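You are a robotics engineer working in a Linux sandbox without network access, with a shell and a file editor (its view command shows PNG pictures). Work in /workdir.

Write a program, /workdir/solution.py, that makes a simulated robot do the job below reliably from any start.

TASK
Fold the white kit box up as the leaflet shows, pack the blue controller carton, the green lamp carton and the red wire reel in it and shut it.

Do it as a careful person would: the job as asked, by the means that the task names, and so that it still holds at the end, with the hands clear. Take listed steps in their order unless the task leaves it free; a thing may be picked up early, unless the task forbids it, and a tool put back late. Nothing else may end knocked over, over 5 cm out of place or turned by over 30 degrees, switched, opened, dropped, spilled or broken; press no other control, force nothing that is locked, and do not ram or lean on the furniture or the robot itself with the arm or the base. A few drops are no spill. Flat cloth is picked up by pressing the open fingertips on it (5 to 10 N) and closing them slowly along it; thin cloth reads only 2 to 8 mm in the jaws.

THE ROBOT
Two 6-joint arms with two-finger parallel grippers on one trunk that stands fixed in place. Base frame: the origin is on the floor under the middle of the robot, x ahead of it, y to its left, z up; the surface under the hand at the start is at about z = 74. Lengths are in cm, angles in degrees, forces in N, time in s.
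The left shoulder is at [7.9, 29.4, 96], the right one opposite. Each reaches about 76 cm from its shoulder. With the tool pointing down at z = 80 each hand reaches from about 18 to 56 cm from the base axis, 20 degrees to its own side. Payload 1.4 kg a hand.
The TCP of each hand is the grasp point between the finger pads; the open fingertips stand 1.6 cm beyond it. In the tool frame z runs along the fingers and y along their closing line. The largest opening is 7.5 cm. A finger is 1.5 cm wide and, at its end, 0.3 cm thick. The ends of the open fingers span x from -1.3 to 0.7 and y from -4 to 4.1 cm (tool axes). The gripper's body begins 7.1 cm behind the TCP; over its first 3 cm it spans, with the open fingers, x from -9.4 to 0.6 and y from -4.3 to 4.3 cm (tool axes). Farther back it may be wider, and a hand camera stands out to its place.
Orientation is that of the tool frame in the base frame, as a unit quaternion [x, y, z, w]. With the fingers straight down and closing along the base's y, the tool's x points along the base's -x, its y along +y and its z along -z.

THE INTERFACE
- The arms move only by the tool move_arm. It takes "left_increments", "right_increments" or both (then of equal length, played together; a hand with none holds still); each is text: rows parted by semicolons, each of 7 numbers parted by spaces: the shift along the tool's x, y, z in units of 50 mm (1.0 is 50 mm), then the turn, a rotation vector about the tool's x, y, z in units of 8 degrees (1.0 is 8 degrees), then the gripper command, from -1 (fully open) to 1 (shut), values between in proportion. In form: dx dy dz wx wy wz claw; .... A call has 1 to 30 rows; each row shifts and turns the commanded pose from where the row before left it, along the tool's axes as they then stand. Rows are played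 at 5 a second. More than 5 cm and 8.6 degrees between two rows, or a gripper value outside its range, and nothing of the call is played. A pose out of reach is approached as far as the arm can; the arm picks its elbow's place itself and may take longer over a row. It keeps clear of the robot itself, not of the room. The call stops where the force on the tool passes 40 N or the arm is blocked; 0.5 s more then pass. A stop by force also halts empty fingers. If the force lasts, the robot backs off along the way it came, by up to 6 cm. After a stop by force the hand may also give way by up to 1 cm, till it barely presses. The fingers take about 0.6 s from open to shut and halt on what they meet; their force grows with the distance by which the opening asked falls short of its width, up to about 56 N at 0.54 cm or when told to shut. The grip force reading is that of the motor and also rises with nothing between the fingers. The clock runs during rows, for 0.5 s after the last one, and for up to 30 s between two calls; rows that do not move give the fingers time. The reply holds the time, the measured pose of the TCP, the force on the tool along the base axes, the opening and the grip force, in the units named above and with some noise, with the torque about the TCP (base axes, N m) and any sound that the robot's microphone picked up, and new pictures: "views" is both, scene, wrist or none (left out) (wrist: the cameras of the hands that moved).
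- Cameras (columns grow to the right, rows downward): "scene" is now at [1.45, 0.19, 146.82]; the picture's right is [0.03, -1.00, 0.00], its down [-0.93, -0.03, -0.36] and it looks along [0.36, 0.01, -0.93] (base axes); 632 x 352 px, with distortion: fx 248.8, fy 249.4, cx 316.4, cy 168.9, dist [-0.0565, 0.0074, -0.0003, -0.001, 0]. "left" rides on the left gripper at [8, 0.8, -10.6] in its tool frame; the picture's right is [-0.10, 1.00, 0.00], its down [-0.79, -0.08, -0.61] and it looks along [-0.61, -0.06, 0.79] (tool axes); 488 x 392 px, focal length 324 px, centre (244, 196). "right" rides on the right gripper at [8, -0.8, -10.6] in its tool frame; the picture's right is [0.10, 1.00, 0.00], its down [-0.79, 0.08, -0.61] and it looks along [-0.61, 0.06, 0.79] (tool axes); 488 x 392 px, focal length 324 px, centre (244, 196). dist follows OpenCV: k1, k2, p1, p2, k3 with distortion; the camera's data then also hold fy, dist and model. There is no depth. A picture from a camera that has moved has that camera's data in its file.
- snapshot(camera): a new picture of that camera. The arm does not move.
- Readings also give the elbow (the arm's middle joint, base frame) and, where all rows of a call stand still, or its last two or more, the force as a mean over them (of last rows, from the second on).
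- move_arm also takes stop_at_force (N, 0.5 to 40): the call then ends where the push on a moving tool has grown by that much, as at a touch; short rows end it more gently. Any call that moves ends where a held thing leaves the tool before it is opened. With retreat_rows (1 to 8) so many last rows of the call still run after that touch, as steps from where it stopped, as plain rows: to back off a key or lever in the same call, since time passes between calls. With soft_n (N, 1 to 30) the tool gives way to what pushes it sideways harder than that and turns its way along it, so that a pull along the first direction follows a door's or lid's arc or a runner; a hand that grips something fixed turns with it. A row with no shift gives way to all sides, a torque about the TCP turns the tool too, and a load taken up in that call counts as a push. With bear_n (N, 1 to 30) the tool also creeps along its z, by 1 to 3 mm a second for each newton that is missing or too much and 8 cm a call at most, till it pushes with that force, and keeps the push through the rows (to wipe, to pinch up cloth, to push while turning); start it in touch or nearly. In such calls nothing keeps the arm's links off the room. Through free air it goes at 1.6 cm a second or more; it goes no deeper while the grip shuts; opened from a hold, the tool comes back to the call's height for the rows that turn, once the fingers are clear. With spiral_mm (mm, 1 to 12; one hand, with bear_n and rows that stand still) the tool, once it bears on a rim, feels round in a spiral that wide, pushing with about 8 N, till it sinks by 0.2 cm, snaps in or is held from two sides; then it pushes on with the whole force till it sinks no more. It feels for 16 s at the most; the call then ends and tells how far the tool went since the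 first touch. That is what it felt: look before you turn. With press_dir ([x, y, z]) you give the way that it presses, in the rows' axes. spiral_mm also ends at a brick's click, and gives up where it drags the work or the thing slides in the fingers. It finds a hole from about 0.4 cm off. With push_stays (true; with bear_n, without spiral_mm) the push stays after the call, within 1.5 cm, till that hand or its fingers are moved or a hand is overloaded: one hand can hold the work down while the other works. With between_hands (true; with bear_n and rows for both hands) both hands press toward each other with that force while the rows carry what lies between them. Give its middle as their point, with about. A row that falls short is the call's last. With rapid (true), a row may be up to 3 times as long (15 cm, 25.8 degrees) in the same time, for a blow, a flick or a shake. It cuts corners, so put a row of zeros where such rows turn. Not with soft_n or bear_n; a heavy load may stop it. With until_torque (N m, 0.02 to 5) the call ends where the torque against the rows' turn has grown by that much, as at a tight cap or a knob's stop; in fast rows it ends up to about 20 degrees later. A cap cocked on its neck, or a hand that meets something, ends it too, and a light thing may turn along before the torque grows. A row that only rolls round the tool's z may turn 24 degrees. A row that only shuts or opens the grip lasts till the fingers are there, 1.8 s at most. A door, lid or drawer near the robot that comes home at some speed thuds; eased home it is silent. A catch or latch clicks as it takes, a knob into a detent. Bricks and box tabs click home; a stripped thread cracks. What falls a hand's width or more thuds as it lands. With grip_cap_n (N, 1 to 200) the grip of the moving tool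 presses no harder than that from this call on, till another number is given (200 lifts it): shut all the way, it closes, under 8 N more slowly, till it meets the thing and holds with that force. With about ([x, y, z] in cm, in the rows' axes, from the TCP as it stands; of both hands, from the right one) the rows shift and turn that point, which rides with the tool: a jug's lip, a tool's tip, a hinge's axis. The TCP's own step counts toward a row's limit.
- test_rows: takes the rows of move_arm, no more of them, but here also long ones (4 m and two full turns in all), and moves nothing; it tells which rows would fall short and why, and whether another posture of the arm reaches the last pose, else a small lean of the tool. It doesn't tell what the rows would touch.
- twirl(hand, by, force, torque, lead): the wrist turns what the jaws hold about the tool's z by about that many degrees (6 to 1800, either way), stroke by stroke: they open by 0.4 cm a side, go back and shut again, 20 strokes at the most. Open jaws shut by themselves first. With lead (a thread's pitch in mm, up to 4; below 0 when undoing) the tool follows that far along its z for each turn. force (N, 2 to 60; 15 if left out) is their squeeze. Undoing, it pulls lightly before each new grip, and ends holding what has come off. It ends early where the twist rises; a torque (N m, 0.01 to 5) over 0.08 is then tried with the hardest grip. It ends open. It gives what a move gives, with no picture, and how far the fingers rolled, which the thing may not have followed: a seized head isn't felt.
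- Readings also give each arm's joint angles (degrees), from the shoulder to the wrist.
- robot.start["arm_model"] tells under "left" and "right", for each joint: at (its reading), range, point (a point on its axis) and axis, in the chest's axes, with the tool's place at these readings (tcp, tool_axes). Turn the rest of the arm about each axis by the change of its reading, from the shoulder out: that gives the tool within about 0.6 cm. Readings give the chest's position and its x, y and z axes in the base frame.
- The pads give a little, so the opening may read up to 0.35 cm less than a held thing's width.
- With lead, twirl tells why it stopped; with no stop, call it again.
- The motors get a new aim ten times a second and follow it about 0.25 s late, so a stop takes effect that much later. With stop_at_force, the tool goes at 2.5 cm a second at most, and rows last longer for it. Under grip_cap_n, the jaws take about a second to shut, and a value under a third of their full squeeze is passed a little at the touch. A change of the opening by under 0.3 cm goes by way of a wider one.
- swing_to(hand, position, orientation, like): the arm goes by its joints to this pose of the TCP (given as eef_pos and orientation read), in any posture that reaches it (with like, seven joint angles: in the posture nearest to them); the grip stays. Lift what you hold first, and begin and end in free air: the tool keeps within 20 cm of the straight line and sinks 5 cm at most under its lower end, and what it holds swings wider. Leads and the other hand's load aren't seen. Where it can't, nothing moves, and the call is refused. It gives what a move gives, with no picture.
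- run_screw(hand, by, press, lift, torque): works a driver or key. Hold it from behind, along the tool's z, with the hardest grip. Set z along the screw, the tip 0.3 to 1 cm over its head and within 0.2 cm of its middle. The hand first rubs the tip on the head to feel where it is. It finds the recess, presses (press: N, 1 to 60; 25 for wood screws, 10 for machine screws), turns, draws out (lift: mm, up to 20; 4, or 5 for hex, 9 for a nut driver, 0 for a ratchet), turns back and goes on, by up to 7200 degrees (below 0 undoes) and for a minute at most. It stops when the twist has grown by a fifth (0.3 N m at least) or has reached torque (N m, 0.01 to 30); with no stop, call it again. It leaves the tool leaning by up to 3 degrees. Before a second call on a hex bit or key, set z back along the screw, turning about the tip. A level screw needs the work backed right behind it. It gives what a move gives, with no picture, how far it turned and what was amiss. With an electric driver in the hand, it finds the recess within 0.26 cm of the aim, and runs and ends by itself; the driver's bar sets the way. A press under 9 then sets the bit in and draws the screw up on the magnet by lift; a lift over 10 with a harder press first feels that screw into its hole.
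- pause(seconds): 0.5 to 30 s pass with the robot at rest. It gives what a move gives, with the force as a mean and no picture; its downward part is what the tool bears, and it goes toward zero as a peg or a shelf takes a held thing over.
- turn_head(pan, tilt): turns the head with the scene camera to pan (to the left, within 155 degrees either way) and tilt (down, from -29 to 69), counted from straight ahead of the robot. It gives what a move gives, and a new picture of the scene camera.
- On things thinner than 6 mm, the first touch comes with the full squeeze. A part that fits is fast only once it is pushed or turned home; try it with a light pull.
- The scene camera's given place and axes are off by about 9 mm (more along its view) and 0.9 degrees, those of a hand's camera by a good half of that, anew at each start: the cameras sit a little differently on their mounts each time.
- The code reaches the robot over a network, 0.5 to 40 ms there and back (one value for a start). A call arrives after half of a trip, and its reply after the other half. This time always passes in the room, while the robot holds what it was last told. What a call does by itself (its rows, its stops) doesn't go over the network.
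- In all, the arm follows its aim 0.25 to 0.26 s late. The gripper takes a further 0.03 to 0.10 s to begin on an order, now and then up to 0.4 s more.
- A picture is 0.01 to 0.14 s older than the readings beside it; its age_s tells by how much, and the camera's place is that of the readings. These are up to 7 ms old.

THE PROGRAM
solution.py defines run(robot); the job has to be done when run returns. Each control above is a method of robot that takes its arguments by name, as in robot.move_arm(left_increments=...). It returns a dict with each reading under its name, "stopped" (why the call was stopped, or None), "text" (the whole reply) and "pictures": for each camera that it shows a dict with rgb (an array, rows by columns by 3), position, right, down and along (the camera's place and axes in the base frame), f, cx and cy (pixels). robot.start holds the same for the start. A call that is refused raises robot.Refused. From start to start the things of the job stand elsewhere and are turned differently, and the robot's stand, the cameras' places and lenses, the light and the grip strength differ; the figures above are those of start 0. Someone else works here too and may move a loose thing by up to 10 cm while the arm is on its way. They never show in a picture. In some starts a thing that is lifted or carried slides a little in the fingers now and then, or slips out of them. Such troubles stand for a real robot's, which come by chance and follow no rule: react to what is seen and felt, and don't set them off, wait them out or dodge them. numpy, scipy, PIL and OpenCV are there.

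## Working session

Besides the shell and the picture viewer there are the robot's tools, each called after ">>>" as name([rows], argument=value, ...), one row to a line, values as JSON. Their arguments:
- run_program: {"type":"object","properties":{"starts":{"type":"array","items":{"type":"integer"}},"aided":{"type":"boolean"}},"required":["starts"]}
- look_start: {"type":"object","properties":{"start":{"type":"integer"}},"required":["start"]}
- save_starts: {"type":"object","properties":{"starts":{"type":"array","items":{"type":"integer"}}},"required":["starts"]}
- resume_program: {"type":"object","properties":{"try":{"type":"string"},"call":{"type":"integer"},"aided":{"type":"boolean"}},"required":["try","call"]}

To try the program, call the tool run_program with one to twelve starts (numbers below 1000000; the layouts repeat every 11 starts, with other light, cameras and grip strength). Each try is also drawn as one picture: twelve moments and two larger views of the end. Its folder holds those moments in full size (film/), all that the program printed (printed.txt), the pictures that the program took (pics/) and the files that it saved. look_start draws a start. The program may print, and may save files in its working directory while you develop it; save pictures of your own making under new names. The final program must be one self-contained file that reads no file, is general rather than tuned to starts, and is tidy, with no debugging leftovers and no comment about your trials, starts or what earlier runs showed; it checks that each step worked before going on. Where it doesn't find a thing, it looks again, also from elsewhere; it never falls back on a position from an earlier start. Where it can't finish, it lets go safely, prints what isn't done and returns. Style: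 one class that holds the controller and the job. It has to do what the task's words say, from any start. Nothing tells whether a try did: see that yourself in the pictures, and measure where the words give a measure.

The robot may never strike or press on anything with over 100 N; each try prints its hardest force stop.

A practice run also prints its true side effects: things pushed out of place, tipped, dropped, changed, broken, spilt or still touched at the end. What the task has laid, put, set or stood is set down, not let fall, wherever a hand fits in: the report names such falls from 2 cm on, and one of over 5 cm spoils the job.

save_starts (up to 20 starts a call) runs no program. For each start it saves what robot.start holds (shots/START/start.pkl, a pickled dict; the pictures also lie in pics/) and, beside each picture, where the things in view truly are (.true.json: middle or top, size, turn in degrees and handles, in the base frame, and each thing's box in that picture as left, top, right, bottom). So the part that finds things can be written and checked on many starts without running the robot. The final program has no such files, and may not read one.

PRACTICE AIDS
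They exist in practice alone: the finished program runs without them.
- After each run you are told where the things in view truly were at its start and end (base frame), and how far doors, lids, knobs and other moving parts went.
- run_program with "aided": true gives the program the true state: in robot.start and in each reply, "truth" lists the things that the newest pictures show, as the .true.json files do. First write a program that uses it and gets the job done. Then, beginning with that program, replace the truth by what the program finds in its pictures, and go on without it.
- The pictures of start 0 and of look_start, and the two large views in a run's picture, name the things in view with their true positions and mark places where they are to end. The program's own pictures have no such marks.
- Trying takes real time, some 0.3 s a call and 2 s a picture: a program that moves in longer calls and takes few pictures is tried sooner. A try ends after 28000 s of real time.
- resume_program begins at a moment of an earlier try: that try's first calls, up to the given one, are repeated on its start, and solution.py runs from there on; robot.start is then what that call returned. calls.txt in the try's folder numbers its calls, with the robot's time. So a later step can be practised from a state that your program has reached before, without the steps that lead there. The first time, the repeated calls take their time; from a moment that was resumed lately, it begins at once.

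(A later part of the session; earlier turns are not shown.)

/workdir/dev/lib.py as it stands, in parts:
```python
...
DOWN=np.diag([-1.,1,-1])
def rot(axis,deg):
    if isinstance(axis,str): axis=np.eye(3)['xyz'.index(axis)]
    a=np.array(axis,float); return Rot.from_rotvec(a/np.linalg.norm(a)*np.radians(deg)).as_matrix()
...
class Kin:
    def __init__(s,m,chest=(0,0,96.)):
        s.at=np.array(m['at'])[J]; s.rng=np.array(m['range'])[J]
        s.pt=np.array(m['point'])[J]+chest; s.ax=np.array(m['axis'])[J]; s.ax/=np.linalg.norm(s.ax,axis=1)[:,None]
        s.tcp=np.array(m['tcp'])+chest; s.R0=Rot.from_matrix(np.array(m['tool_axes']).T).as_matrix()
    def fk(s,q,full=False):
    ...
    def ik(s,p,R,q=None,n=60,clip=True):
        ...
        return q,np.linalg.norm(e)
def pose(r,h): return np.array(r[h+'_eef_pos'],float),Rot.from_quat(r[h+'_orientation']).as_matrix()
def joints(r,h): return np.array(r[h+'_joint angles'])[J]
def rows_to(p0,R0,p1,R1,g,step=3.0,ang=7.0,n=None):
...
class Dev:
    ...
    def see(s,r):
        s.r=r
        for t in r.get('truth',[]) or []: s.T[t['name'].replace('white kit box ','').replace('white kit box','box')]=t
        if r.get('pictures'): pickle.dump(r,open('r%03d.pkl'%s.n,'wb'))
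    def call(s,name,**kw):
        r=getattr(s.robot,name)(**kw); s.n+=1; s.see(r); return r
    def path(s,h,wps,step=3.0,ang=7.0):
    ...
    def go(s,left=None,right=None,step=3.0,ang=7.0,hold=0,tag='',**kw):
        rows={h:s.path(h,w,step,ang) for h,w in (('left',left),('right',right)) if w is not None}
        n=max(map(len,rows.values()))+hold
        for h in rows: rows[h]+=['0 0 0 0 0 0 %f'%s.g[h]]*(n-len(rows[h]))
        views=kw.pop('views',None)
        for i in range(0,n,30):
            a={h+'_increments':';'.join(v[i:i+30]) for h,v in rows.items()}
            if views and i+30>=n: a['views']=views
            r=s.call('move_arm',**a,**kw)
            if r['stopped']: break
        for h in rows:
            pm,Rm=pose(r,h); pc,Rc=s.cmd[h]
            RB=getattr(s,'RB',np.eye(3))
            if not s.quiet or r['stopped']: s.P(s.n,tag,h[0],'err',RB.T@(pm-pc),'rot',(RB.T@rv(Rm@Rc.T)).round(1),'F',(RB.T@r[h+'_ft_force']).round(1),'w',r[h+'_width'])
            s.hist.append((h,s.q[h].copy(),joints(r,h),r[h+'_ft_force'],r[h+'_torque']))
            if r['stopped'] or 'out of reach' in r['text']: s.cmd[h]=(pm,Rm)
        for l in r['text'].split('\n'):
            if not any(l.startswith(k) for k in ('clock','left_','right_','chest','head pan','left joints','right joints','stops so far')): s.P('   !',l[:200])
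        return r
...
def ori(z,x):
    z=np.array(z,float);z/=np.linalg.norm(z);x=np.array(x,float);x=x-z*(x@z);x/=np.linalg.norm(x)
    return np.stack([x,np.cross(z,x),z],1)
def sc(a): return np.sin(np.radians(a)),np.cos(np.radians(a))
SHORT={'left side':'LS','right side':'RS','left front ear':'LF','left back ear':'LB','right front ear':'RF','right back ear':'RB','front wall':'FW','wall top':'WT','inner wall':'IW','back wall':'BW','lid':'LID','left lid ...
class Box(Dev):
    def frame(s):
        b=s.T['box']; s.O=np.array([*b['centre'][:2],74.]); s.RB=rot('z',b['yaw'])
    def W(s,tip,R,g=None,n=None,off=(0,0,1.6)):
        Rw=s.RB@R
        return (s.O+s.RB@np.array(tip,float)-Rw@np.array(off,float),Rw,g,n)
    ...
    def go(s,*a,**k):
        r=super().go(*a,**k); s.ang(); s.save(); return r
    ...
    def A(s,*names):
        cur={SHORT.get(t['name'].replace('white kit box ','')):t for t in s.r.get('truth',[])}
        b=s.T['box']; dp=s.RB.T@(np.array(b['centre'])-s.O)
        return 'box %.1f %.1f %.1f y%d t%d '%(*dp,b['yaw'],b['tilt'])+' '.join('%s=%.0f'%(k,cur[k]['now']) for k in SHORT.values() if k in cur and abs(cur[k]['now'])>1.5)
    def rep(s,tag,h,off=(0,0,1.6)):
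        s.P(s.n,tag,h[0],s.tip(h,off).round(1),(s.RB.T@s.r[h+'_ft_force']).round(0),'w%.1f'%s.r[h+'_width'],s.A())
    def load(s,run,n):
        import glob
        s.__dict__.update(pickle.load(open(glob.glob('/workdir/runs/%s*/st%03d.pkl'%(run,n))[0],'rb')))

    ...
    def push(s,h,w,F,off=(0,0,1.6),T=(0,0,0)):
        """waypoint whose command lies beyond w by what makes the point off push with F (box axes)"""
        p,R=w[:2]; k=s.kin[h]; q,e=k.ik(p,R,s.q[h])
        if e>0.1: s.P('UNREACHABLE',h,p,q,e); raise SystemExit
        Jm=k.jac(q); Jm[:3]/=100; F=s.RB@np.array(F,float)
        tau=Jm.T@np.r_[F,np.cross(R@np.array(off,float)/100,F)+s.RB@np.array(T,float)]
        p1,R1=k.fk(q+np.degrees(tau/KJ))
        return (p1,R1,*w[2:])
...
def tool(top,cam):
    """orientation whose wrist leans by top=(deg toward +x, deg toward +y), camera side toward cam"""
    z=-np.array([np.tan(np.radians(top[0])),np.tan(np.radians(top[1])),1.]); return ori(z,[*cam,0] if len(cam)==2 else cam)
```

>>> resume_program(try="016_start0", call=43, aided=true)

```text
start 0: the program ran to its end; ended at 166 s after 36 calls; force stops 0; side effects: kit box is still touched; picture: runs/017_start0/film.png
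truly, at the start (base frame, cm): white kit box middle [41.4, 5.3, 74.1], turned -72.0 degrees; blue controller carton middle [48.2, 29.4, 74.9], turned 101.0 degrees; white kit box inside top [41.6, 5.4, 74.3], turned -72.0 degrees; green lamp carton middle [53.8, -11.6, 74.9], turned 55.0 degrees; red wire reel middle [38.1, -16.1, 74.9], turned -119.0 degrees; white kit box left side middle [38.0, 16.0, 74.1], turned to -0.0 degrees (shut 90.0, open 0.0); white kit box left front ear middle [29.2, 13.2, 74.1], turned to -0.0 degrees (shut 90.0, open 0.0); white kit box left back ear middle [46.8, 18.8, 74.1], turned to 0.0 degrees (shut 90.0, open 0.0); white kit box front wall middle [32.6, 2.5, 74.1], turned to -0.0 degrees (shut 90.0, open 0.0); white kit box wall top middle [29.9, 1.7, 74.1], turned to -0.0 degrees (shut 90.0, open 0.0); white kit box back wall middle [50.2, 8.1, 74.1], turned to -0.0 degrees (shut 90.0, open 0.0); white kit box inner wall middle [27.1, 0.8, 74.1], turned to -0.0 degrees (shut 90.0, open 0.0); white kit box left lid wing middle [55.7, 20.4, 74.1], turned to 0.0 degrees (shut 90.0, open 0.0); white kit box lid middle [58.5, 10.7, 74.1], turned to -0.0 degrees (shut 90.0, open 0.0); white kit box right side middle [44.8, -5.4, 74.1], turned to -0.0 degrees (shut 90.0, open 0.0); white kit box right front ear middle [36.0, -8.2, 74.1], turned to -0.0 degrees (shut 90.0, open 0.0)
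truly, at the end (base frame, cm): white kit box middle [41.4, 5.5, 74.1], turned -72.0 degrees; blue controller carton middle [48.2, 29.4, 74.9], turned 101.0 degrees; white kit box inside top [41.6, 5.5, 74.3], turned -72.0 degrees; green lamp carton middle [53.8, -11.6, 74.9], turned 55.0 degrees; red wire reel middle [38.1, -16.1, 74.9], turned -119.0 degrees; white kit box left side middle [38.8, 13.7, 76.7], turned to 90.7 degrees (shut 90.0, open 0.0); white kit box right side middle [44.9, -5.2, 74.2], turned to 0.2 degrees (shut 90.0, open 0.0); white kit box left back ear middle [46.4, 18.0, 76.7], turned to -35.8 degrees (shut 90.0, open 0.0); white kit box left front ear middle [30.0, 12.6, 76.7], turned to -35.8 degrees (shut 90.0, open 0.0); white kit box front wall middle [32.7, 2.6, 74.2], turned to 0.0 degrees (shut 90.0, open 0.0); white kit box back wall middle [50.2, 8.4, 74.1], turned to 0.2 degrees (shut 90.0, open 0.0); white kit box right front ear middle [36.1, -8.0, 74.2], turned to 0.1 degrees (shut 90.0, open 0.0); white kit box right back ear middle [53.6, -2.3, 74.2], turned to 0.2 degrees (shut 90.0, open 0.0); white kit box wall top middle [29.9, 1.7, 74.2], turned to -0.0 degrees (shut 90.0, open 0.0); white kit box inner wall middle [27.2, 0.8, 74.2], turned to -0.0 degrees (shut 90.0, open 0.0); white kit box left lid wing middle [55.6, 20.8, 74.2], turned to 0.1 degrees (shut 90.0, open 0.0)
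truly, parts that move: white kit box left side turns from 90 (shut) to 0 (open) degrees: -0 at the start, -0 to 159 on the way, 90.7 at the end; white kit box left front ear turns from 90 (shut) to 0 (open) degrees: -0 at the start, -71.7 to -0 on the way, -35.8 at the end; white kit box left back ear turns from 90 (shut) to 0 (open) degrees: 0 at the start, -71.7 to 0.1 on the way, -35.8 at the end; white kit box front wall turns from 90 (shut) to 0 (open) degrees: -0 at the start, -0 to -0 on the way, 0 at the end; white kit box wall top turns from 90 (shut) to 0 (open) degrees: -0 at the start, -0 to -0 on the way, -0 at the end; white kit box back wall turns from 90 (shut) to 0 (open) degrees: -0 at the start, -0 to 0.2 on the way, 0.2 at the end; white kit box inner wall turns from 90 (shut) to 0 (open) degrees: -0 at the start, -0 to -0 on the way, -0 at the end; white kit box left lid wing turns from 90 (shut) to 0 (open) degrees: 0 at the start, 0 to 0.1 on the way, 0.1 at the end
```

```bash
cd /workdir; cat $(ls -d runs/* | tail -1)/log.txt
```

```text
44 free l [-14.2   0.1   1.2] [ 0.  2. -2.] w0.0 box -0.1 -0.1 0.1 y-72 t0 LS=42
46 70 l [-10.    0.1   3.1] [-0. -0. -4.] w0.0 box -0.1 -0.1 0.1 y-72 t0 LS=73
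47 90 l [-9.2  0.   3.4] [-4. -2. -2.] w0.0 box -0.1 -0.1 0.1 y-72 t0 LS=85
48 pause l [-9.3  0.   3.4] [-4. -2. -2.] w0.0 box -0.1 -0.1 0.1 y-72 t0 LS=84
49 free l [-14.    0.1   1.4] [ 1.  2. -2.] w0.0 box -0.1 -0.1 0.1 y-72 t0 LS=46
52 95 l [-9.  -0.1  3.5] [-4. -3. -0.] w0.0 box -0.1 -0.1 0.1 y-72 t0 LS=90
53 110 l [-8.1 -0.1  3.4] [-5. -3.  2.] w0.0 box -0.1 -0.1 0.1 y-72 t0 LS=104
54 pause l [-8.1 -0.1  3.4] [-3. -1.  1.] w0.0 box -0.1 0.0 0.1 y-72 t0 LS=104
55 free l [-14.1   0.2   1.4] [ 0.  0. -1.] w0.0 box -0.1 0.0 0.1 y-72 t0 LS=57
59 120 l [-7.5  0.   3.2] [-4. -2.  2.] w0.0 box -0.1 0.0 0.1 y-72 t0 LS=116
60 130 l [-7.  -0.   2.9] [-5. -2.  2.] w0.0 box -0.1 0.0 0.1 y-72 t0 LS=126
61 pause l [-7.  -0.   2.9] [-5. -1.  2.] w0.0 box -0.1 0.0 0.1 y-72 t0 LS=126
62 free l [-14.1   0.1   1.5] [ 1. -1. -2.] w0.0 box -0.1 0.0 0.1 y-72 t0 LS=70
67 145 l [-6.3 -0.   2.6] [-5. -1.  9.] w0.0 box -0.1 0.0 0.1 y-72 t0 LS=138 LF=-4 LB=-4
68 150 l [-6.2 -0.   2.4] [-6.  1. 12.] w0.0 box -0.1 0.0 0.1 y-72 t0 LS=141 LF=-11 LB=-11
69 pause l [-6.1 -0.   2.4] [-5.  1. 10.] w0.0 box -0.1 0.0 0.1 y-72 t0 LS=142 LF=-16 LB=-16
70 free l [-14.3   0.2   1.4] [ 1.  1. -1.] w0.0 box -0.1 0.0 0.1 y-72 t0 LS=82 LF=-3 LB=-3
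75 145 l [-6.1  0.1  2.7] [-5.  0.  8.] w0.0 box -0.2 0.1 0.1 y-72 t0 LS=139 LF=-7 LB=-7
76 170 l [-5.8 -0.   2.1] [-7.  3. 26.] w0.0 box -0.2 0.1 0.1 y-72 t0 LS=147 LF=-25 LB=-25
77 pause l [-5.5  0.   1.5] [-4.  1. 12.] w0.0 box -0.2 0.1 0.1 y-72 t0 LS=159 LF=-72 LB=-72
78 free l [-14.3   0.1   1.4] [ 0. -1. -1.] w0.0 box -0.2 0.1 0.1 y-72 t0 LS=91 LF=-36 LB=-36
79 pause l [-14.3   0.2   1.5] [1. 0. 0.] w0.0 box -0.2 0.1 0.1 y-72 t0 LS=91 LF=-36 LB=-36
```

```bash
cd /workdir
cat > solution.py <<'E'
import sys; sys.path.insert(0,'/workdir/dev')
from lib import *
def run(robot):
    d=Box(robot); W=d.W; d.quiet=True
    d.call('turn_head',pan=0,tilt=65); d.frame()
    h='left'
    R=tool((0,0),(0,-1))
    d.go(left=[W((-2,0,8),R,-1),W((-2,0,1.2),R)])
    for F in (4,8,14):
        d.frame(); p=np.array([-2,0,0.4])
        d.go(left=[W(p+(0,0,1),R)])
        d.go(left=[d.push(h,W(p,R),(0,0,-F))],hold=2); d.rep('press',h)
        for dy,a in ((-2,0),(-4,0),(-4,-10),(-4,-20),(0,0)):
            d.go(left=[d.push(h,W(p+(0,dy,0),rot('z',a)@R),(0,0,-F))],step=1,ang=4); d.rep((dy,a),h)
        d.go(left=[W(p+(0,0,1),R)])
E
```

```text
(no output)
```

>>> run_program(starts=[0], aided=true)

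```text
start 0: the program ran to its end; ended at 29 s after 26 calls; force stops 1, the hardest at 40 N; side effects: none; picture: runs/018_start0/film.png
truly, at the start (base frame, cm): white kit box middle [41.4, 5.3, 74.1], turned -72.0 degrees; blue controller carton middle [48.2, 29.4, 74.9], turned 101.0 degrees; white kit box inside top [41.6, 5.4, 74.3], turned -72.0 degrees; green lamp carton middle [53.8, -11.6, 74.9], turned 55.0 degrees; red wire reel middle [38.1, -16.1, 74.9], turned -119.0 degrees; white kit box left side middle [38.0, 16.0, 74.1], turned to -0.0 degrees (shut 90.0, open 0.0); white kit box left front ear middle [29.2, 13.2, 74.1], turned to -0.0 degrees (shut 90.0, open 0.0); white kit box left back ear middle [46.8, 18.8, 74.1], turned to 0.0 degrees (shut 90.0, open 0.0); white kit box front wall middle [32.6, 2.5, 74.1], turned to -0.0 degrees (shut 90.0, open 0.0); white kit box wall top middle [29.9, 1.7, 74.1], turned to -0.0 degrees (shut 90.0, open 0.0); white kit box back wall middle [50.2, 8.1, 74.1], turned to -0.0 degrees (shut 90.0, open 0.0); white kit box inner wall middle [27.1, 0.8, 74.1], turned to -0.0 degrees (shut 90.0, open 0.0); white kit box left lid wing middle [55.7, 20.4, 74.1], turned to 0.0 degrees (shut 90.0, open 0.0); white kit box lid middle [58.5, 10.7, 74.1], turned to -0.0 degrees (shut 90.0, open 0.0); white kit box right side middle [44.8, -5.4, 74.1], turned to -0.0 degrees (shut 90.0, open 0.0); white kit box right front ear middle [36.0, -8.2, 74.1], turned to -0.0 degrees (shut 90.0, open 0.0)
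truly, at the end (base frame, cm): white kit box middle [37.5, 2.4, 74.1], turned -74.0 degrees; blue controller carton middle [48.2, 29.4, 74.9], turned 101.0 degrees; white kit box inside top [37.7, 2.5, 74.3], turned -74.0 degrees; green lamp carton middle [53.8, -11.6, 74.9], turned 55.0 degrees; red wire reel middle [38.1, -16.1, 74.9], turned -119.0 degrees; white kit box left side middle [34.5, 13.2, 74.2], turned to 0.2 degrees (shut 90.0, open 0.0); white kit box back wall middle [46.4, 4.9, 74.2], turned to 0.0 degrees (shut 90.0, open 0.0); white kit box front wall middle [28.6, -0.1, 74.2], turned to 0.0 degrees (shut 90.0, open 0.0); white kit box left back ear middle [43.3, 15.7, 74.2], turned to 0.2 degrees (shut 90.0, open 0.0); white kit box wall top middle [25.8, -0.9, 74.2], turned to 0.0 degrees (shut 90.0, open 0.0); white kit box left front ear middle [25.6, 10.7, 74.2], turned to 0.0 degrees (shut 90.0, open 0.0); white kit box right side middle [40.5, -8.4, 74.2], turned to 0.3 degrees (shut 90.0, open 0.0); white kit box inner wall middle [23.1, -1.6, 74.2], turned to 0.0 degrees (shut 90.0, open 0.0); white kit box right back ear middle [49.4, -5.9, 74.2], turned to 0.3 degrees (shut 90.0, open 0.0); white kit box right front ear middle [31.6, -10.9, 74.2], turned to 0.0 degrees (shut 90.0, open 0.0); white kit box lid middle [54.8, 7.3, 74.2], turned to -0.0 degrees (shut 90.0, open 0.0)
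truly, parts that move: white kit box left side turns from 90 (shut) to 0 (open) degrees: -0 at the start, -0 to 0.2 on the way, 0.2 at the end; white kit box left front ear turns from 90 (shut) to 0 (open) degrees: -0 at the start, -0 to -0 on the way, 0 at the end; white kit box left back ear turns from 90 (shut) to 0 (open) degrees: 0 at the start, 0 to 0.2 on the way, 0.2 at the end; white kit box front wall turns from 90 (shut) to 0 (open) degrees: -0 at the start, -0 to 0.2 on the way, 0 at the end; white kit box wall top turns from 90 (shut) to 0 (open) degrees: -0 at the start, -0 to -0 on the way, 0 at the end; white kit box back wall turns from 90 (shut) to 0 (open) degrees: -0 at the start, -0 to 0.1 on the way, 0 at the end; white kit box inner wall turns from 90 (shut) to 0 (open) degrees: -0 at the start, -0 to -0 on the way, 0 at the end; white kit box left lid wing turns from 90 (shut) to 0 (open) degrees: 0 at the start, 0 to 0 on the way, 0 at the end
```

```bash
cd /workdir; cat $(ls -d runs/* | tail -1)/log.txt
```

```text
4 press l [-2.1 -0.1  0.4] [-1.  0.  8.] w7.5 box 0.0 0.0 0.1 y-72 t0 
5 (-2, 0) l [-1.8 -0.9  0.4] [-0.  5. 10.] w7.5 box 0.1 -0.3 0.1 y-72 t0 
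6 (-4, 0) l [-1.7 -2.2  0.3] [ 1.  6. 11.] w7.5 box 0.3 -1.3 0.1 y-72 t0 
7 (-4, -10) l [-1.3 -2.5  0.4] [-3.  3. 10.] w7.5 box 0.6 -1.9 0.1 y-73 t0 
8 (-4, -20) l [-1.1 -2.7  0.4] [-1.  3.  9.] w7.5 box 0.6 -2.5 0.1 y-73 t0 
9 (0, 0) l [-1.9 -0.6  0.4] [-1. -4.  4.] w7.5 box 0.2 -2.2 0.1 y-73 t0 
12 press l [-2.2 -0.3  0.3] [-3. -1. 13.] w7.5 box 0.0 0.0 0.1 y-73 t0 
13 (-2, 0) l [-2.1 -0.7  0.3] [-4.  7. 17.] w7.5 box 0.0 0.0 0.1 y-73 t0 
14 (-4, 0) l [-1.7 -1.8  0.3] [-3.  7. 18.] w7.5 box 0.6 -0.9 0.1 y-73 t0 
15 (-4, -10) l [-1.3 -1.7  0.3] [-3.  4. 16.] w7.5 box 0.9 -1.3 0.1 y-74 t0 
16 (-4, -20) l [-0.9 -1.7  0.3] [-2.  5. 14.] w7.5 box 1.1 -1.9 0.1 y-74 t0 
17 (0, 0) l [-1.2 -0.1  0.3] [ 1. -2. 11.] w7.5 box 1.1 -1.9 0.1 y-74 t0 
20 press l [-2.2 -0.3  0.3] [-4. -0. 20.] w7.5 box 0.0 0.0 0.1 y-74 t0 
21 (-2, 0) l [-2.2 -0.7  0.2] [-5.  6. 23.] w7.4 box 0.0 0.0 0.1 y-74 t0 
22 (-4, 0) l [-2.3 -1.2  0.1] [-7.  8. 25.] w7.4 box 0.1 -0.1 0.1 y-74 t0 
23  l err [0.51 2.96 1.29] rot [ 6.7 -1.4  7.8] F [-1.5  0.6  9.1] w 7.47
   ! stopped in row 3 (left hand): the force on the tool passed its limit at 40 N (the readings are from after the stop); the commanded pose is now the measured one
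23 (-4, -10) l [-2.  -0.6  0.5] [-1.  1.  9.] w7.5 box 0.1 -0.2 0.1 y-74 t0 
24 (-4, -20) l [-1.8 -0.8 -0.1] [-7.  9. 26.] w7.4 box 0.4 -0.6 0.1 y-74 t0 
25 (0, 0) l [-2.  -0.7  0.1] [ 2.  1. 23.] w7.5 box 0.4 -0.6 0.1 y-74 t0 
```

```bash
cd /workdir
python3 - <<'E'
import sys,json,glob; sys.path.insert(0,'dev')
from lib import *
for i in range(11):
    T={}
    for f in glob.glob(f'shots/{i}/pics/*.true.json'):
        t=json.load(open(f)); t=t if isinstance(t,list) else t['things']
        for x in t: T[x['name']]=x
    o=[]
    for k in T:
        if 'box ' in k or 'goal' in k: continue
        x=T[k]; c=x.get('centre') or x.get('top'); dist=min(np.hypot(c[0]-6,c[1]-s*30) for s in(1,-1))
        o.append('%s %.0f,%.0f,%.1f y%d d%.0f'%(k.split()[0][:3],*c,x.get('yaw',0),dist))
    print(i,' | '.join(sorted(o)))
s=pickle.load(open('shots/0/start.pkl','rb'))
k=Kin(s['arm_model']['left'])
# max reach radius for leans at tip z=74.5
for lean in (0,5,10,15,20,30):
    best=0
    for r in np.arange(40,70,0.5):
        R=ori([sc(lean)[0],0,-sc(lean)[1]],[-1,0,0]); p=np.array([6+r,30,74.5])-1.6*R[:,2]
        q,e=k.ik(p,R,None,n=150)
        if e<0.05: best=r
    print(lean,best,end='; ')
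for z in (78,82,86,90,95):
    best=0
    for r in np.arange(30,70,0.5):
        q,e=k.ik(np.array([6+r,30,z+1.6]),DOWN,None,n=150)
        if e<0.05: best=r
    print('z',z,best,end='; ')
E
```

```text
0 blu 48,29,74.9 y101 d42 | gre 54,-12,74.9 y55 d51 | red 38,-16,74.9 y-119 d35 | whi 41,5,74.1 y-72 d43
1 blu 41,30,74.9 y-129 d35 | gre 28,-29,74.9 y153 d22 | red 38,-25,74.9 y-120 d32 | whi 33,10,74.1 y-116 d34
2 blu 22,28,74.9 y-149 d16 | gre 21,-29,74.9 y-104 d15 | red 54,-27,74.9 y-81 d49 | whi 37,7,74.1 y-94 d39
3 blu 37,26,74.9 y-105 d31 | gre 40,-21,74.9 y-94 d35 | red 55,-15,74.9 y-40 d51 | whi 40,4,74.1 y-65 d43
4 blu 47,44,74.9 y15 d43 | gre 42,-18,74.9 y-95 d38 | red 57,-15,74.9 y71 d53 | whi 43,13,74.1 y-117 d40
5 blu 37,39,74.9 y71 d33 | gre 32,-10,74.9 y168 d32 | red 46,-23,74.9 y-59 d41 | whi 43,6,74.1 y-113 d44
6 blu 36,17,74.9 y165 d32 | gre 50,-24,74.9 y-169 d44 | red 25,-31,74.9 y-29 d19 | whi 40,-3,74.1 y-69 d44
7 blu 34,22,74.9 y58 d29 | gre 30,-11,74.9 y61 d31 | red 38,-33,74.9 y127 d32 | whi 49,-3,74.1 y-178 d51
8 blu 22,1,74.9 y-106 d33 | gre 51,-18,74.9 y44 d46 | red 32,-12,74.9 y-117 d32 | whi 45,12,74.1 y-46 d43
9 blu 35,11,74.9 y138 d35 | gre 34,0,74.9 y168 d41 | red 30,-31,74.9 y76 d24 | whi 53,-9,74.1 y-26 d51
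10 blu 24,26,74.9 y-136 d18 | gre 32,-44,74.9 y-171 d29 | red 44,-38,74.9 y-107 d38 | whi 42,-11,74.1 y-49 d41
0 49.0; 5 51.0; 10 53.5; 15 55.5; 20 58.0; 30 62.5; z 78 48.5; z 82 47.5; z 86 46.5; z 90 44.0; z 95 40.0; 
```

```bash
mkdir -p /workdir/dev; cd /workdir; cat > dev/mech.py <<'E'
"""experiment controller: mechanics with truth"""
import numpy as np, pickle, glob
from scipy.spatial.transform import Rotation
np.set_printoptions(precision=2,suppress=True,linewidth=200)
HANDS=('left','right'); SIGN={'left':1,'right':-1}; OTHER={'left':'right','right':'left'}
X,Y,Z=np.eye(3); JOINTS=[0,1,3,4,5,6]; STIFF=np.array([300,210,210,15,15.5,10.5]); TIP=1.6
SHORT={'left side':'LS','right side':'RS','left front ear':'LF','left back ear':'LB','right front ear':'RF','right back ear':'RB','front wall':'FW','wall top':'WT','inner wall':'IW','back wall':'BW','lid':'LID','left lid wing':'LW','right lid wing':'RW','lid flap':'FL'}
def vec(*a): return np.array(a,float)
def unit(v): return np.asarray(v,float)/np.linalg.norm(v)
def turn(axis,deg):
    a=unit(axis);t=np.radians(deg);K=np.array([[0,-a[2],a[1]],[a[2],0,-a[0]],[-a[1],a[0],0]])
    return np.eye(3)+np.sin(t)*K+(1-np.cos(t))*K@K
def rotvec(R): return np.degrees(Rotation.from_matrix(R).as_rotvec())
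def from_rotvec(w): return Rotation.from_rotvec(np.radians(w)).as_matrix()
def sin(a): return np.sin(np.radians(a))
def cos(a): return np.cos(np.radians(a))
def tool(camera,toward=X,lean=0):
    x=unit([camera[0],camera[1],0]); R=np.stack([x,np.cross(-Z,x),-Z],1)
    return turn(np.cross(Z,toward),lean)@R
class Trouble(Exception): pass
class M:
    def __init__(s,robot):
        s.robot=robot; s.f=open('log.txt','a'); s.n=0; s.T={}; s.read={}; s.model={}
        s.note(robot.start)
        for h in HANDS:
            m=robot.start['arm_model'][h]; ax=np.array(m['axis'])[JOINTS]; c=vec(0,0,96)
            s.model[h]=dict(at=np.array(m['at'])[JOINTS],range=np.array(m['range'])[JOINTS],point=np.array(m['point'])[JOINTS]+c,axis=ax/np.linalg.norm(ax,axis=1)[:,None],tcp=m['tcp']+c,axes=Rotation.from_matrix(np.array(m['tool_axes']).T).as_matrix())
        s.aim={h:s.pose(h) for h in HANDS}; s.jaws={h:7.5 for h in HANDS}; s.q={h:np.array(s.read[h+'_joint angles'])[JOINTS] for h in HANDS}
        s.O=np.zeros(3); s.RB=np.eye(3)
    def P(s,*a): print(*a,file=s.f,flush=True)
    def note(s,r):
        s.read.update({k:v for k,v in r.items() if k not in('pictures','truth','arm_model')})
        if r.get('truth'):
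            s.cur={}
            for t in r['truth']:
                k=t['name'].replace('white kit box ','').replace('white kit box','box'); k=SHORT.get(k,k.split()[0]); s.T[k]=t; s.cur[k]=t
        if r.get('pictures'): pickle.dump(r,open('r%03d.pkl'%s.n,'wb'))
    def call(s,name,**kw):
        r=getattr(s.robot,name)(**kw); s.n+=1; s.note(r)
        for l in r['text'].split('\n'):
            if name!='snapshot' and not any(l.startswith(k) for k in ('clock','left_','right_','chest','head pan','left joints','right joints','stops so far')): s.P('   !',s.n,l[:170])
        return r
    def save(s): pickle.dump({k:v for k,v in s.__dict__.items() if k not in('robot','f')},open('st%03d.pkl'%s.n,'wb'))
    def load(s,run,n): s.__dict__.update(pickle.load(open(glob.glob('/workdir/runs/%s*/st%03d.pkl'%(run,n))[0],'rb')))
    def A(s):
        b=s.T['box']
        return 'box %.1f %.1f %.1f y%d t%d '%(*b['centre'],b['yaw'],b['tilt'])+' '.join('%s=%.0f'%(k,s.cur[k]['now']) for k in SHORT.values() if k in s.cur and abs(s.cur[k]['now'])>1.5 and (not getattr(s,'show',None) or k in s.show))
    def rep(s,tag,h):
        s.P(s.n,tag,h[0],(s.RB.T@(s.pose(h)[0]-s.O)).round(1),(s.RB.T@s.read[h+'_ft_force']).round(0),'w%.1f'%s.read[h+'_width'],s.A())
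    def look(s):
        b=s.T['box']; s.O=vec(*b['centre'][:2],74); s.RB=turn(Z,b['yaw'])
    def at(s,*p): return s.O+s.RB@vec(*p)
    def pose(s,h):
        R=Rotation.from_quat(s.read[h+'_orientation']).as_matrix(); return np.array(s.read[h+'_eef_pos'])+TIP*R[:,2],R
    def forward(s,h,q):
        m=s.model[h]; R=np.eye(3); t=np.zeros(3); P=[]; A=[]
        for pt,ax,a in zip(m['point'],m['axis'],q-m['at']):
            P.append(R@pt+t); A.append(R@ax); Ri=turn(ax,a); t=t+R@(pt-Ri@pt); R=R@Ri
        Rt=R@m['axes']; tip=R@m['tcp']+t+TIP*Rt[:,2]
        return tip,Rt,np.vstack([np.cross(A,tip-np.array(P)).T,np.array(A).T])
    def inverse(s,h,p,R,q):
        W=vec(1,1,1,20,20,20); lo,hi=s.model[h]['range'].T
        for _ in range(60):
            pc,Rc,J=s.forward(h,q); e=np.r_[p-pc,np.radians(rotvec(R@Rc.T))]*W
            if np.linalg.norm(e)<0.01: return q
            J=J*W[:,None]; d=np.degrees(np.linalg.solve(J.T@J+0.5*np.eye(6),J.T@e))
            q=np.clip(q+d*min(1,20/abs(d).max()),lo+1,hi-1)
        return q if np.linalg.norm(e)<0.1 else None
    def rows(s,h,path,step,ang):
        rows=[]; p,R=s.aim[h]; q=s.q[h]; w=s.jaws[h]
        for p1,R1,*rest in path:
            if rest: w=rest[0]
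            wv=rotvec(R.T@R1); n=int(max(1,np.ceil(np.linalg.norm(p1-p)/step),np.ceil(np.linalg.norm(wv)/ang)))
            a=p-TIP*R[:,2]; Ra=R
            for k in range(1,n+1):
                Rb=R@from_rotvec(wv*k/n); pb=p+(p1-p)*k/n; b=pb-TIP*Rb[:,2]
                q1=s.inverse(h,pb,Rb,q)
                if q1 is None: raise Trouble('%s cannot reach %s z=%s from %s'%(h,pb,Rb[:,2],q))
                q=q1; rows.append([*(Ra.T@(b-a)/5),*(wv/n/8),1-w/3.75]); a,Ra=b,Rb
            p,R=p1,R1
        return rows,(p,R),q,w
    def move(s,paths,step=3.5,ang=8,hold=0,**kw):
        plans={h:s.rows(h,p,step,ang) for h,p in paths.items()}; n=max(len(p[0]) for p in plans.values())+hold
        for h,(rows,aim,q,w) in plans.items():
            rows+=[[0]*6+[1-w/3.75]]*(n-len(rows)); s.aim[h],s.q[h],s.jaws[h]=aim,q,w
        for i in range(0,n,30):
            r=s.call('move_arm',**{h+'_increments':';'.join(' '.join('%.5f'%v for v in row) for row in p[0][i:i+30]) for h,p in plans.items()},**kw)
            if r['stopped']:
                for h in plans: s.aim[h]=s.pose(h)
                break
        s.save(); return not r['stopped']
    def go(s,h,*path,**kw): return s.move({h:path},**kw)
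    def loaded(s,h,p,R,F,at=None):
        q=s.inverse(h,p,R,s.q[h])
        if q is None: raise Trouble('%s cannot press at %s z=%s'%(h,p,R[:,2]))
        J=s.forward(h,q)[2]; arm=np.zeros(3) if at is None else at-p
        tau=J.T@np.r_[F/100,np.cross(arm/100,F)]
        return s.forward(h,q+np.degrees(tau/STIFF))[:2]
    def press(s,h,p,R,F,at=None):
        """p: expected contact; returns height offset, feed-forward force"""
        s.go(h,(p+0.5*Z,R),step=1.5); f0=s.read[h+'_ft_force'][2]; dz=0.5
        while s.read[h+'_ft_force'][2]-f0<4.5 and dz>-1.5:
            dz-=0.25; s.go(h,(p+dz*Z,R))
        ff=0; dz+=0.1
        for _ in range(4):
            miss=F-s.read[h+'_ft_force'][2]
            if abs(miss)<2.5: break
            ff+=0.65*miss; s.go(h,s.loaded(h,p+dz*Z,R,-ff*Z,at),step=0.4)
        return dz,ff
    def up(s,h,z=86,w=None):
        p,R=s.aim[h]; return (vec(p[0],p[1],max(z,p[2])),R,s.jaws[h] if w is None else w)
    def home(s,*hands,z=86):
        s.move({h:[s.up(h,z),(vec(32,SIGN[h]*32,90),tool(-X))] for h in hands})
    # ---- job
    def carry_item(s,h,name,to,yaw=None):
        t=s.T[name]; c=vec(*t['centre'][:2],74); cam=turn(Z,t['yaw'])@X if name!='red' else -X
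        out=unit(vec(c[0]-6,c[1]-30*SIGN[h],0)); d=np.hypot(c[0]-6,c[1]-30*SIGN[h])
        if cam@out>0: cam=-cam
        R=tool(cam,out,max(0,(d-46.5)*2.2))
        s.go(h,(c+6*Z,R,7.5),(c+0.5*Z,R)); s.go(h,(c+0.5*Z,R,0),hold=5,grip_cap_n=12)
        s.go(h,(c+1.3*Z,R),(vec(*to,75.3),R),(vec(*to,74.5),R),step=2.5); s.go(h,(vec(*to,74.5),R,7.5),hold=2); s.go(h,s.up(h,82))
    def drag(s,h,to):
        s.look(); R=tool(-X,Y*SIGN[h],15); p=s.at(0,0,0.3)
        s.go(h,(p+5*Z,R,0)); dz,ff=s.press(h,p,R,10); d=vec(*to,74)-s.O
        for k in np.linspace(0,1,int(np.linalg.norm(d)/4)+2)[1:]:
            s.go(h,s.loaded(h,p+dz*Z+k*d,R,-ff*Z+6*unit(d)),step=1)
        s.go(h,(s.pose(h)[0]+4*Z,R)); s.rep('drag',h)
    def pinch(s,h,hinge,u,L,cap=17,top=35,F=27):
        v=np.cross(Z,u); cam=-v if v[0]>0 else v; T=lambda a:tool(cam,u,a)
        w=L+1.5; inner=hinge-0.7*u+0.3*Z
        def mid(a,w,inner): R=T(a); return inner+w/2*R[:,1]*np.sign(R[:,1]@u),R
        s.go(h,(mid(4,w,inner)[0]+8*Z,T(0),w),(mid(4,w,inner)[0]+1.5*Z,T(4)))
        dz,ff=s.press(h,*mid(4,w,inner),F,inner); s.rep('press',h)
        inner=inner+dz*Z
        s.go(h,(*s.loaded(h,*mid(4,L+0.6,inner),-ff*Z,inner),0),hold=6,grip_cap_n=cap); s.rep('pinch',h)
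        ok=True
        for a in np.linspace(4,-top,10)[1:]:
            w=s.read[h+'_width']; inner=hinge-max(0,w+0.15-L)*u+(0.3+dz)*Z
            ok=s.go(h,s.loaded(h,*mid(a,w,inner),-ff*Z,inner),ang=1.5) and s.read[h+'_width']>L-1.5
            if not ok: break
        s.rep('rolled',h)
        inner=hinge-0.4*u+(1.2+dz)*Z
        s.go(h,(*mid(a,L+1.5,inner),L+1.5),hold=2,step=0.7); s.go(h,(hinge+L/2*u+6*Z,T(0))); s.rep('free',h)
        return ok
    def hold(s,h,p,lean=30,F=26,z=8):
        R=tool(-X,Y*SIGN[h],lean); s.go(h,(p+z*Z-z*0.3*R[:,2],R,0),(p+1.5*Z,R)); s.press(h,p,R,F); s.rep('hold',h)
    def fold(s,h,hinge,u,L,peak,r=3.4,first=True):
        v=np.cross(Z,u); cam=-v if v[0]>0 else v
        def arc(a,r=r): return hinge+r*cos(a)*u+(0.15+r*sin(a))*Z,tool(cam,u,np.interp(a,[0,40,70,130,180],[42,38,25,10,10]))
        out=hinge+(L+2)*u
        s.go(h,(out+6*Z,arc(0)[1],0),(out+0.35*Z,arc(0)[1]))
        s.go(h,(hinge+(L-0.9)*u+0.35*Z,arc(0)[1]),step=0.7); s.rep('under',h)
        s.go(h,arc(20,L-1.1),arc(35,(L-1.1+r)/2),*[arc(a) for a in np.linspace(50,peak,8)],step=0.7,ang=4,hold=3); s.rep('peak',h)
        s.go(h,*[arc(a) for a in np.linspace(peak,70,6)],(hinge+3*u+4*Z,arc(70)[1]),(hinge+3*u+9*Z,arc(70)[1]),step=0.9,ang=5); s.rep('rest',h)
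E
cat > solution.py <<'E'
import sys; sys.path.insert(0,'/workdir/dev')
from mech import *
def run(robot):
    s=M(robot); s.home('left','right'); s.call('turn_head',pan=0,tilt=65)
    s.carry_item('right','red',(30,-39)); s.carry_item('right','green',(42,-40)); s.home('right')
    s.drag('left',(35,2)); s.look()
    h='left'; R=tool(-X)
    s.go(h,(s.at(-16,-9,5),R,0),(s.at(-15.5,-9,0.1),R)); s.go(h,(s.at(-13,-9,0.1),R),step=1); s.rep('touch',h)
    s.go(h,s.up(h,80)); s.home(h); s.call('snapshot',camera='scene')
    s.go('right',(vec(30,-9,79),R,0)); s.look()
    h='right'; s.go(h,(s.at(15.5,-9,5),R,0),(s.at(15.5,-9,0.0),R)); s.go(h,(s.at(7.5,-10,0.0),R),step=1); s.rep('pushed',h)
    s.home(h); s.call('snapshot',camera='scene'); s.save()
    for h,sg in (('left',-1),('right',1)):
        s.look(); s.pinch(h,s.at(sg*8.65,0,0),sg*s.RB[:,0],5.15); s.look()
        s.hold(OTHER[h],s.at(-sg*1.5,0,0.3)); s.fold(h,s.at(sg*8.65,0,0),sg*s.RB[:,0],5.15,165)
        s.home('left','right'); s.call('snapshot',camera='scene'); s.save()
E
```

```text
(no output)
```

>>> run_program(starts=[0], aided=true)

```text
start 0: the program crashed; ended at 14 s after 7 calls; force stops 0; side effects: none; picture: runs/019_start0/film.png
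truly, at the start (base frame, cm): white kit box middle [41.4, 5.3, 74.1], turned -72.0 degrees; blue controller carton middle [48.2, 29.4, 74.9], turned 101.0 degrees; white kit box inside top [41.6, 5.4, 74.3], turned -72.0 degrees; green lamp carton middle [53.8, -11.6, 74.9], turned 55.0 degrees; red wire reel middle [38.1, -16.1, 74.9], turned -119.0 degrees; white kit box left side middle [38.0, 16.0, 74.1], turned to -0.0 degrees (shut 90.0, open 0.0); white kit box left front ear middle [29.2, 13.2, 74.1], turned to -0.0 degrees (shut 90.0, open 0.0); white kit box left back ear middle [46.8, 18.8, 74.1], turned to 0.0 degrees (shut 90.0, open 0.0); white kit box front wall middle [32.6, 2.5, 74.1], turned to -0.0 degrees (shut 90.0, open 0.0); white kit box wall top middle [29.9, 1.7, 74.1], turned to -0.0 degrees (shut 90.0, open 0.0); white kit box back wall middle [50.2, 8.1, 74.1], turned to -0.0 degrees (shut 90.0, open 0.0); white kit box inner wall middle [27.1, 0.8, 74.1], turned to -0.0 degrees (shut 90.0, open 0.0); white kit box left lid wing middle [55.7, 20.4, 74.1], turned to 0.0 degrees (shut 90.0, open 0.0); white kit box lid middle [58.5, 10.7, 74.1], turned to -0.0 degrees (shut 90.0, open 0.0); white kit box right side middle [44.8, -5.4, 74.1], turned to -0.0 degrees (shut 90.0, open 0.0); white kit box right front ear middle [36.0, -8.2, 74.1], turned to -0.0 degrees (shut 90.0, open 0.0)
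truly, at the end (base frame, cm): white kit box middle [41.4, 5.3, 74.1], turned -72.0 degrees; blue controller carton middle [48.2, 29.4, 74.9], turned 101.0 degrees; white kit box inside top [41.6, 5.4, 74.3], turned -72.0 degrees; green lamp carton middle [53.8, -11.6, 74.9], turned 55.0 degrees; red wire reel middle [30.1, -38.7, 74.9], turned -119.0 degrees; white kit box left side middle [38.0, 16.0, 74.1], turned to -0.0 degrees (shut 90.0, open 0.0); white kit box left front ear middle [29.2, 13.2, 74.1], turned to -0.0 degrees (shut 90.0, open 0.0); white kit box left back ear middle [46.8, 18.8, 74.1], turned to 0.0 degrees (shut 90.0, open 0.0); white kit box left lid wing middle [55.7, 20.4, 74.1], turned to 0.0 degrees (shut 90.0, open 0.0); white kit box right front ear middle [36.0, -8.2, 74.1], turned to -0.0 degrees (shut 90.0, open 0.0); white kit box front wall middle [32.6, 2.5, 74.1], turned to -0.0 degrees (shut 90.0, open 0.0); white kit box back wall middle [50.2, 8.1, 74.1], turned to -0.0 degrees (shut 90.0, open 0.0); white kit box wall top middle [29.9, 1.7, 74.1], turned to -0.0 degrees (shut 90.0, open 0.0); white kit box inner wall middle [27.1, 0.8, 74.1], turned to -0.0 degrees (shut 90.0, open 0.0); white kit box right side middle [44.8, -5.4, 74.1], turned to -0.0 degrees (shut 90.0, open 0.0); white kit box lid middle [58.5, 10.7, 74.1], turned to -0.0 degrees (shut 90.0, open 0.0)
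truly, parts that move: white kit box left side turns from 90 (shut) to 0 (open) degrees: -0 at the start, -0 to -0 on the way, -0 at the end; white kit box left front ear turns from 90 (shut) to 0 (open) degrees: -0 at the start, -0 to -0 on the way, -0 at the end; white kit box left back ear turns from 90 (shut) to 0 (open) degrees: 0 at the start, 0 to 0 on the way, 0 at the end; white kit box front wall turns from 90 (shut) to 0 (open) degrees: -0 at the start, -0 to -0 on the way, -0 at the end; white kit box wall top turns from 90 (shut) to 0 (open) degrees: -0 at the start, -0 to -0 on the way, -0 at the end; white kit box back wall turns from 90 (shut) to 0 (open) degrees: -0 at the start, -0 to -0 on the way, -0 at the end; white kit box inner wall turns from 90 (shut) to 0 (open) degrees: -0 at the start, -0 to -0 on the way, -0 at the end; white kit box left lid wing turns from 90 (shut) to 0 (open) degrees: 0 at the start, 0 to 0 on the way, 0 at the end
Traceback (most recent call last):
  File "solution.py", line 5, in run
    s.carry_item('right','red',(30,-39)); s.carry_item('right','green',(42,-40)); s.home('right')
                                          ~~~~~~~~~~~~^^^^^^^^^^^^^^^^^^^^^^^^^^
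  File "/workdir/dev/mech.py", line 120, in carry_item
    s.go(h,(c+6*Z,R,7.5),(c+0.5*Z,R)); s.go(h,(c+0.5*Z,R,0),hold=5,grip_cap_n=12)
    ~~~~^^^^^^^^^^^^^^^^^^^^^^^^^^^^^
  File "/workdir/dev/mech.py", line 92, in go
    def go(s,h,*path,**kw): return s.move({h:path},**kw)
                                   ~~~~~~^^^^^^^^^^^^^^^
  File "/workdir/dev/mech.py", line 83, in move
    plans={h:s.rows(h,p,step,ang) for h,p in paths.items()}; n=max(len(p[0]) for p in plans.values())+hold
             ~~~~~~^^^^^^^^^^^^^^
  File "/workdir/dev/mech.py", line 78, in rows
    if q1 is None: raise Trouble('%s cannot reach %s z=%s from %s'%(h,pb,Rb[:,2],q))
                   ^^^^^^^^^^^^^^^^^^^^^^^^^^^^^^^^^^^^^^^^^^^^^^^^^^^^^^^^^^^^^^^^^
mech.Trouble: right cannot reach [ 49.47 -16.58  80.36] z=[-0.14 -0.04 -0.99] from [ 16.93  61.18  50.11  76.38  89.54 -23.05]
```

```bash
cd /workdir; cat $(ls -d runs/* | tail -1)/log.txt
```

```text
(no output)
```

```bash
cd /workdir; python3 - <<'E'
s=open('dev/mech.py').read()
s=s.replace("R=tool(cam,out,max(0,(d-46.5)*2.2))","R=tool(cam,-out,max(0,(d-46.5)*2.2))")
s=s.replace("""    def call(s,name,**kw):
""","""    def call(s,name,**kw):
        if getattr(s.robot,'dry',False):
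            s.n+=1
            for h in HANDS:
                p,R=s.aim[h]; s.read[h+'_eef_pos']=p-TIP*R[:,2]; s.read[h+'_orientation']=Rotation.from_matrix(R).as_quat()
                s.read[h+'_ft_force']=vec(0,0,26*(p[2]<74.45)); s.read[h+'_width']=s.jaws[h] or 5
            return {'stopped':None}
""")
s=s.replace("            if abs(miss)<2.5: break","            if abs(miss)<2.5 or getattr(s.robot,'dry',False): break")
s=s.replace("    def look(s):\n","    def look(s,dry=None):\n        if dry and getattr(s.robot,'dry',False): s.T['box']=dict(centre=[*dry[:2],74.1],yaw=dry[2],tilt=0)\n")
open('dev/mech.py','w').write(s)
open('dev/dry.py','w').write('''
import sys,os,pickle,runpy
os.makedirs('/workdir/tmp/dry',exist_ok=True); os.chdir('/workdir/tmp/dry'); open('log.txt','w')
class R: dry=True
r=R(); r.start=pickle.load(open('/workdir/runs/019_start0/r000.pkl','rb'))
try: runpy.run_path('/workdir/solution.py')['run'](r); print('dry ok')
except Exception as e:
    import traceback; print(''.join(l for l in traceback.format_exc().splitlines(True) if 'line' in l and 'runpy' not in l)[-500:],e)
''')
s=open('solution.py').read()
s=s.replace("s.drag('left',(35,2)); s.look()","s.drag('left',(35,2)); s.look((35,2,-72))").replace("s.look(); s.pinch","s.look((35,3,-90)); s.pinch")
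s=s.replace("""    s.go(h,(s.at(-16,-9,5),R,0),(s.at(-15.5,-9,0.1),R)); s.go(h,(s.at(-13,-9,0.1),R),step=1); s.rep('touch',h)
    s.go(h,s.up(h,80)); s.home(h); s.call('snapshot',camera='scene')
    s.go('right',(vec(30,-9,79),R,0)); s.look()
    h='right'; s.go(h,(s.at(15.5,-9,5),R,0),(s.at(15.5,-9,0.0),R)); s.go(h,(s.at(7.5,-10,0.0),R),step=1); s.rep('pushed',h)
""","""    s.home(h); h='right'; s.go(h,(s.at(15.5,-6,5),R,0),(s.at(15.5,-6,0.0),R)); s.go(h,(s.at(8.5,-7,0.0),R),step=1); s.rep('pushed',h)
""")
open('solution.py','w').write(s)
E
python3 dev/dry.py
```

```text
dry ok
```

>>> run_program(starts=[0], aided=true)

```text
start 0: the program ran to its end; ended at 0 s after 0 calls; force stops 0; side effects: none; picture: runs/020_start0/film.png
truly, at the start (base frame, cm): white kit box middle [41.4, 5.3, 74.1], turned -72.0 degrees; blue controller carton middle [48.2, 29.4, 74.9], turned 101.0 degrees; white kit box inside top [41.6, 5.4, 74.3], turned -72.0 degrees; green lamp carton middle [53.8, -11.6, 74.9], turned 55.0 degrees; red wire reel middle [38.1, -16.1, 74.9], turned -119.0 degrees; white kit box left side middle [38.0, 16.0, 74.1], turned to -0.0 degrees (shut 90.0, open 0.0); white kit box left front ear middle [29.2, 13.2, 74.1], turned to -0.0 degrees (shut 90.0, open 0.0); white kit box left back ear middle [46.8, 18.8, 74.1], turned to 0.0 degrees (shut 90.0, open 0.0); white kit box front wall middle [32.6, 2.5, 74.1], turned to -0.0 degrees (shut 90.0, open 0.0); white kit box wall top middle [29.9, 1.7, 74.1], turned to -0.0 degrees (shut 90.0, open 0.0); white kit box back wall middle [50.2, 8.1, 74.1], turned to -0.0 degrees (shut 90.0, open 0.0); white kit box inner wall middle [27.1, 0.8, 74.1], turned to -0.0 degrees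 (shut 90.0, open 0.0); white kit box left lid wing middle [55.7, 20.4, 74.1], turned to 0.0 degrees (shut 90.0, open 0.0); white kit box lid middle [58.5, 10.7, 74.1], turned to -0.0 degrees (shut 90.0, open 0.0); white kit box right side middle [44.8, -5.4, 74.1], turned to -0.0 degrees (shut 90.0, open 0.0); white kit box right front ear middle [36.0, -8.2, 74.1], turned to -0.0 degrees (shut 90.0, open 0.0)
truly, at the end (base frame, cm): white kit box middle [41.4, 5.3, 74.1], turned -72.0 degrees; blue controller carton middle [48.2, 29.4, 74.9], turned 101.0 degrees; white kit box inside top [41.6, 5.4, 74.3], turned -72.0 degrees; green lamp carton middle [53.8, -11.6, 74.9], turned 55.0 degrees; red wire reel middle [38.1, -16.1, 74.9], turned -119.0 degrees; white kit box left side middle [38.0, 16.0, 74.1], turned to -0.0 degrees (shut 90.0, open 0.0); white kit box left front ear middle [29.2, 13.2, 74.1], turned to -0.0 degrees (shut 90.0, open 0.0); white kit box left back ear middle [46.8, 18.8, 74.1], turned to 0.0 degrees (shut 90.0, open 0.0); white kit box front wall middle [32.6, 2.5, 74.1], turned to -0.0 degrees (shut 90.0, open 0.0); white kit box wall top middle [29.9, 1.7, 74.1], turned to -0.0 degrees (shut 90.0, open 0.0); white kit box back wall middle [50.2, 8.1, 74.1], turned to -0.0 degrees (shut 90.0, open 0.0); white kit box inner wall middle [27.1, 0.8, 74.1], turned to -0.0 degrees (shut 90.0, open 0.0); white kit box left lid wing middle [55.7, 20.4, 74.1], turned to 0.0 degrees (shut 90.0, open 0.0); white kit box lid middle [58.5, 10.7, 74.1], turned to -0.0 degrees (shut 90.0, open 0.0); white kit box right side middle [44.8, -5.4, 74.1], turned to -0.0 degrees (shut 90.0, open 0.0); white kit box right front ear middle [36.0, -8.2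, 74.1], turned to -0.0 degrees (shut 90.0, open 0.0)
truly, parts that move: white kit box left side turns from 90 (shut) to 0 (open) degrees: -0 at the start, -0 to -0 on the way, -0 at the end; white kit box left front ear turns from 90 (shut) to 0 (open) degrees: -0 at the start, -0 to -0 on the way, -0 at the end; white kit box left back ear turns from 90 (shut) to 0 (open) degrees: 0 at the start, 0 to 0 on the way, 0 at the end; white kit box front wall turns from 90 (shut) to 0 (open) degrees: -0 at the start, -0 to -0 on the way, -0 at the end; white kit box wall top turns from 90 (shut) to 0 (open) degrees: -0 at the start, -0 to -0 on the way, -0 at the end; white kit box back wall turns from 90 (shut) to 0 (open) degrees: -0 at the start, -0 to -0 on the way, -0 at the end; white kit box inner wall turns from 90 (shut) to 0 (open) degrees: -0 at the start, -0 to -0 on the way, -0 at the end; white kit box left lid wing turns from 90 (shut) to 0 (open) degrees: 0 at the start, 0 to 0 on the way, 0 at the end
```

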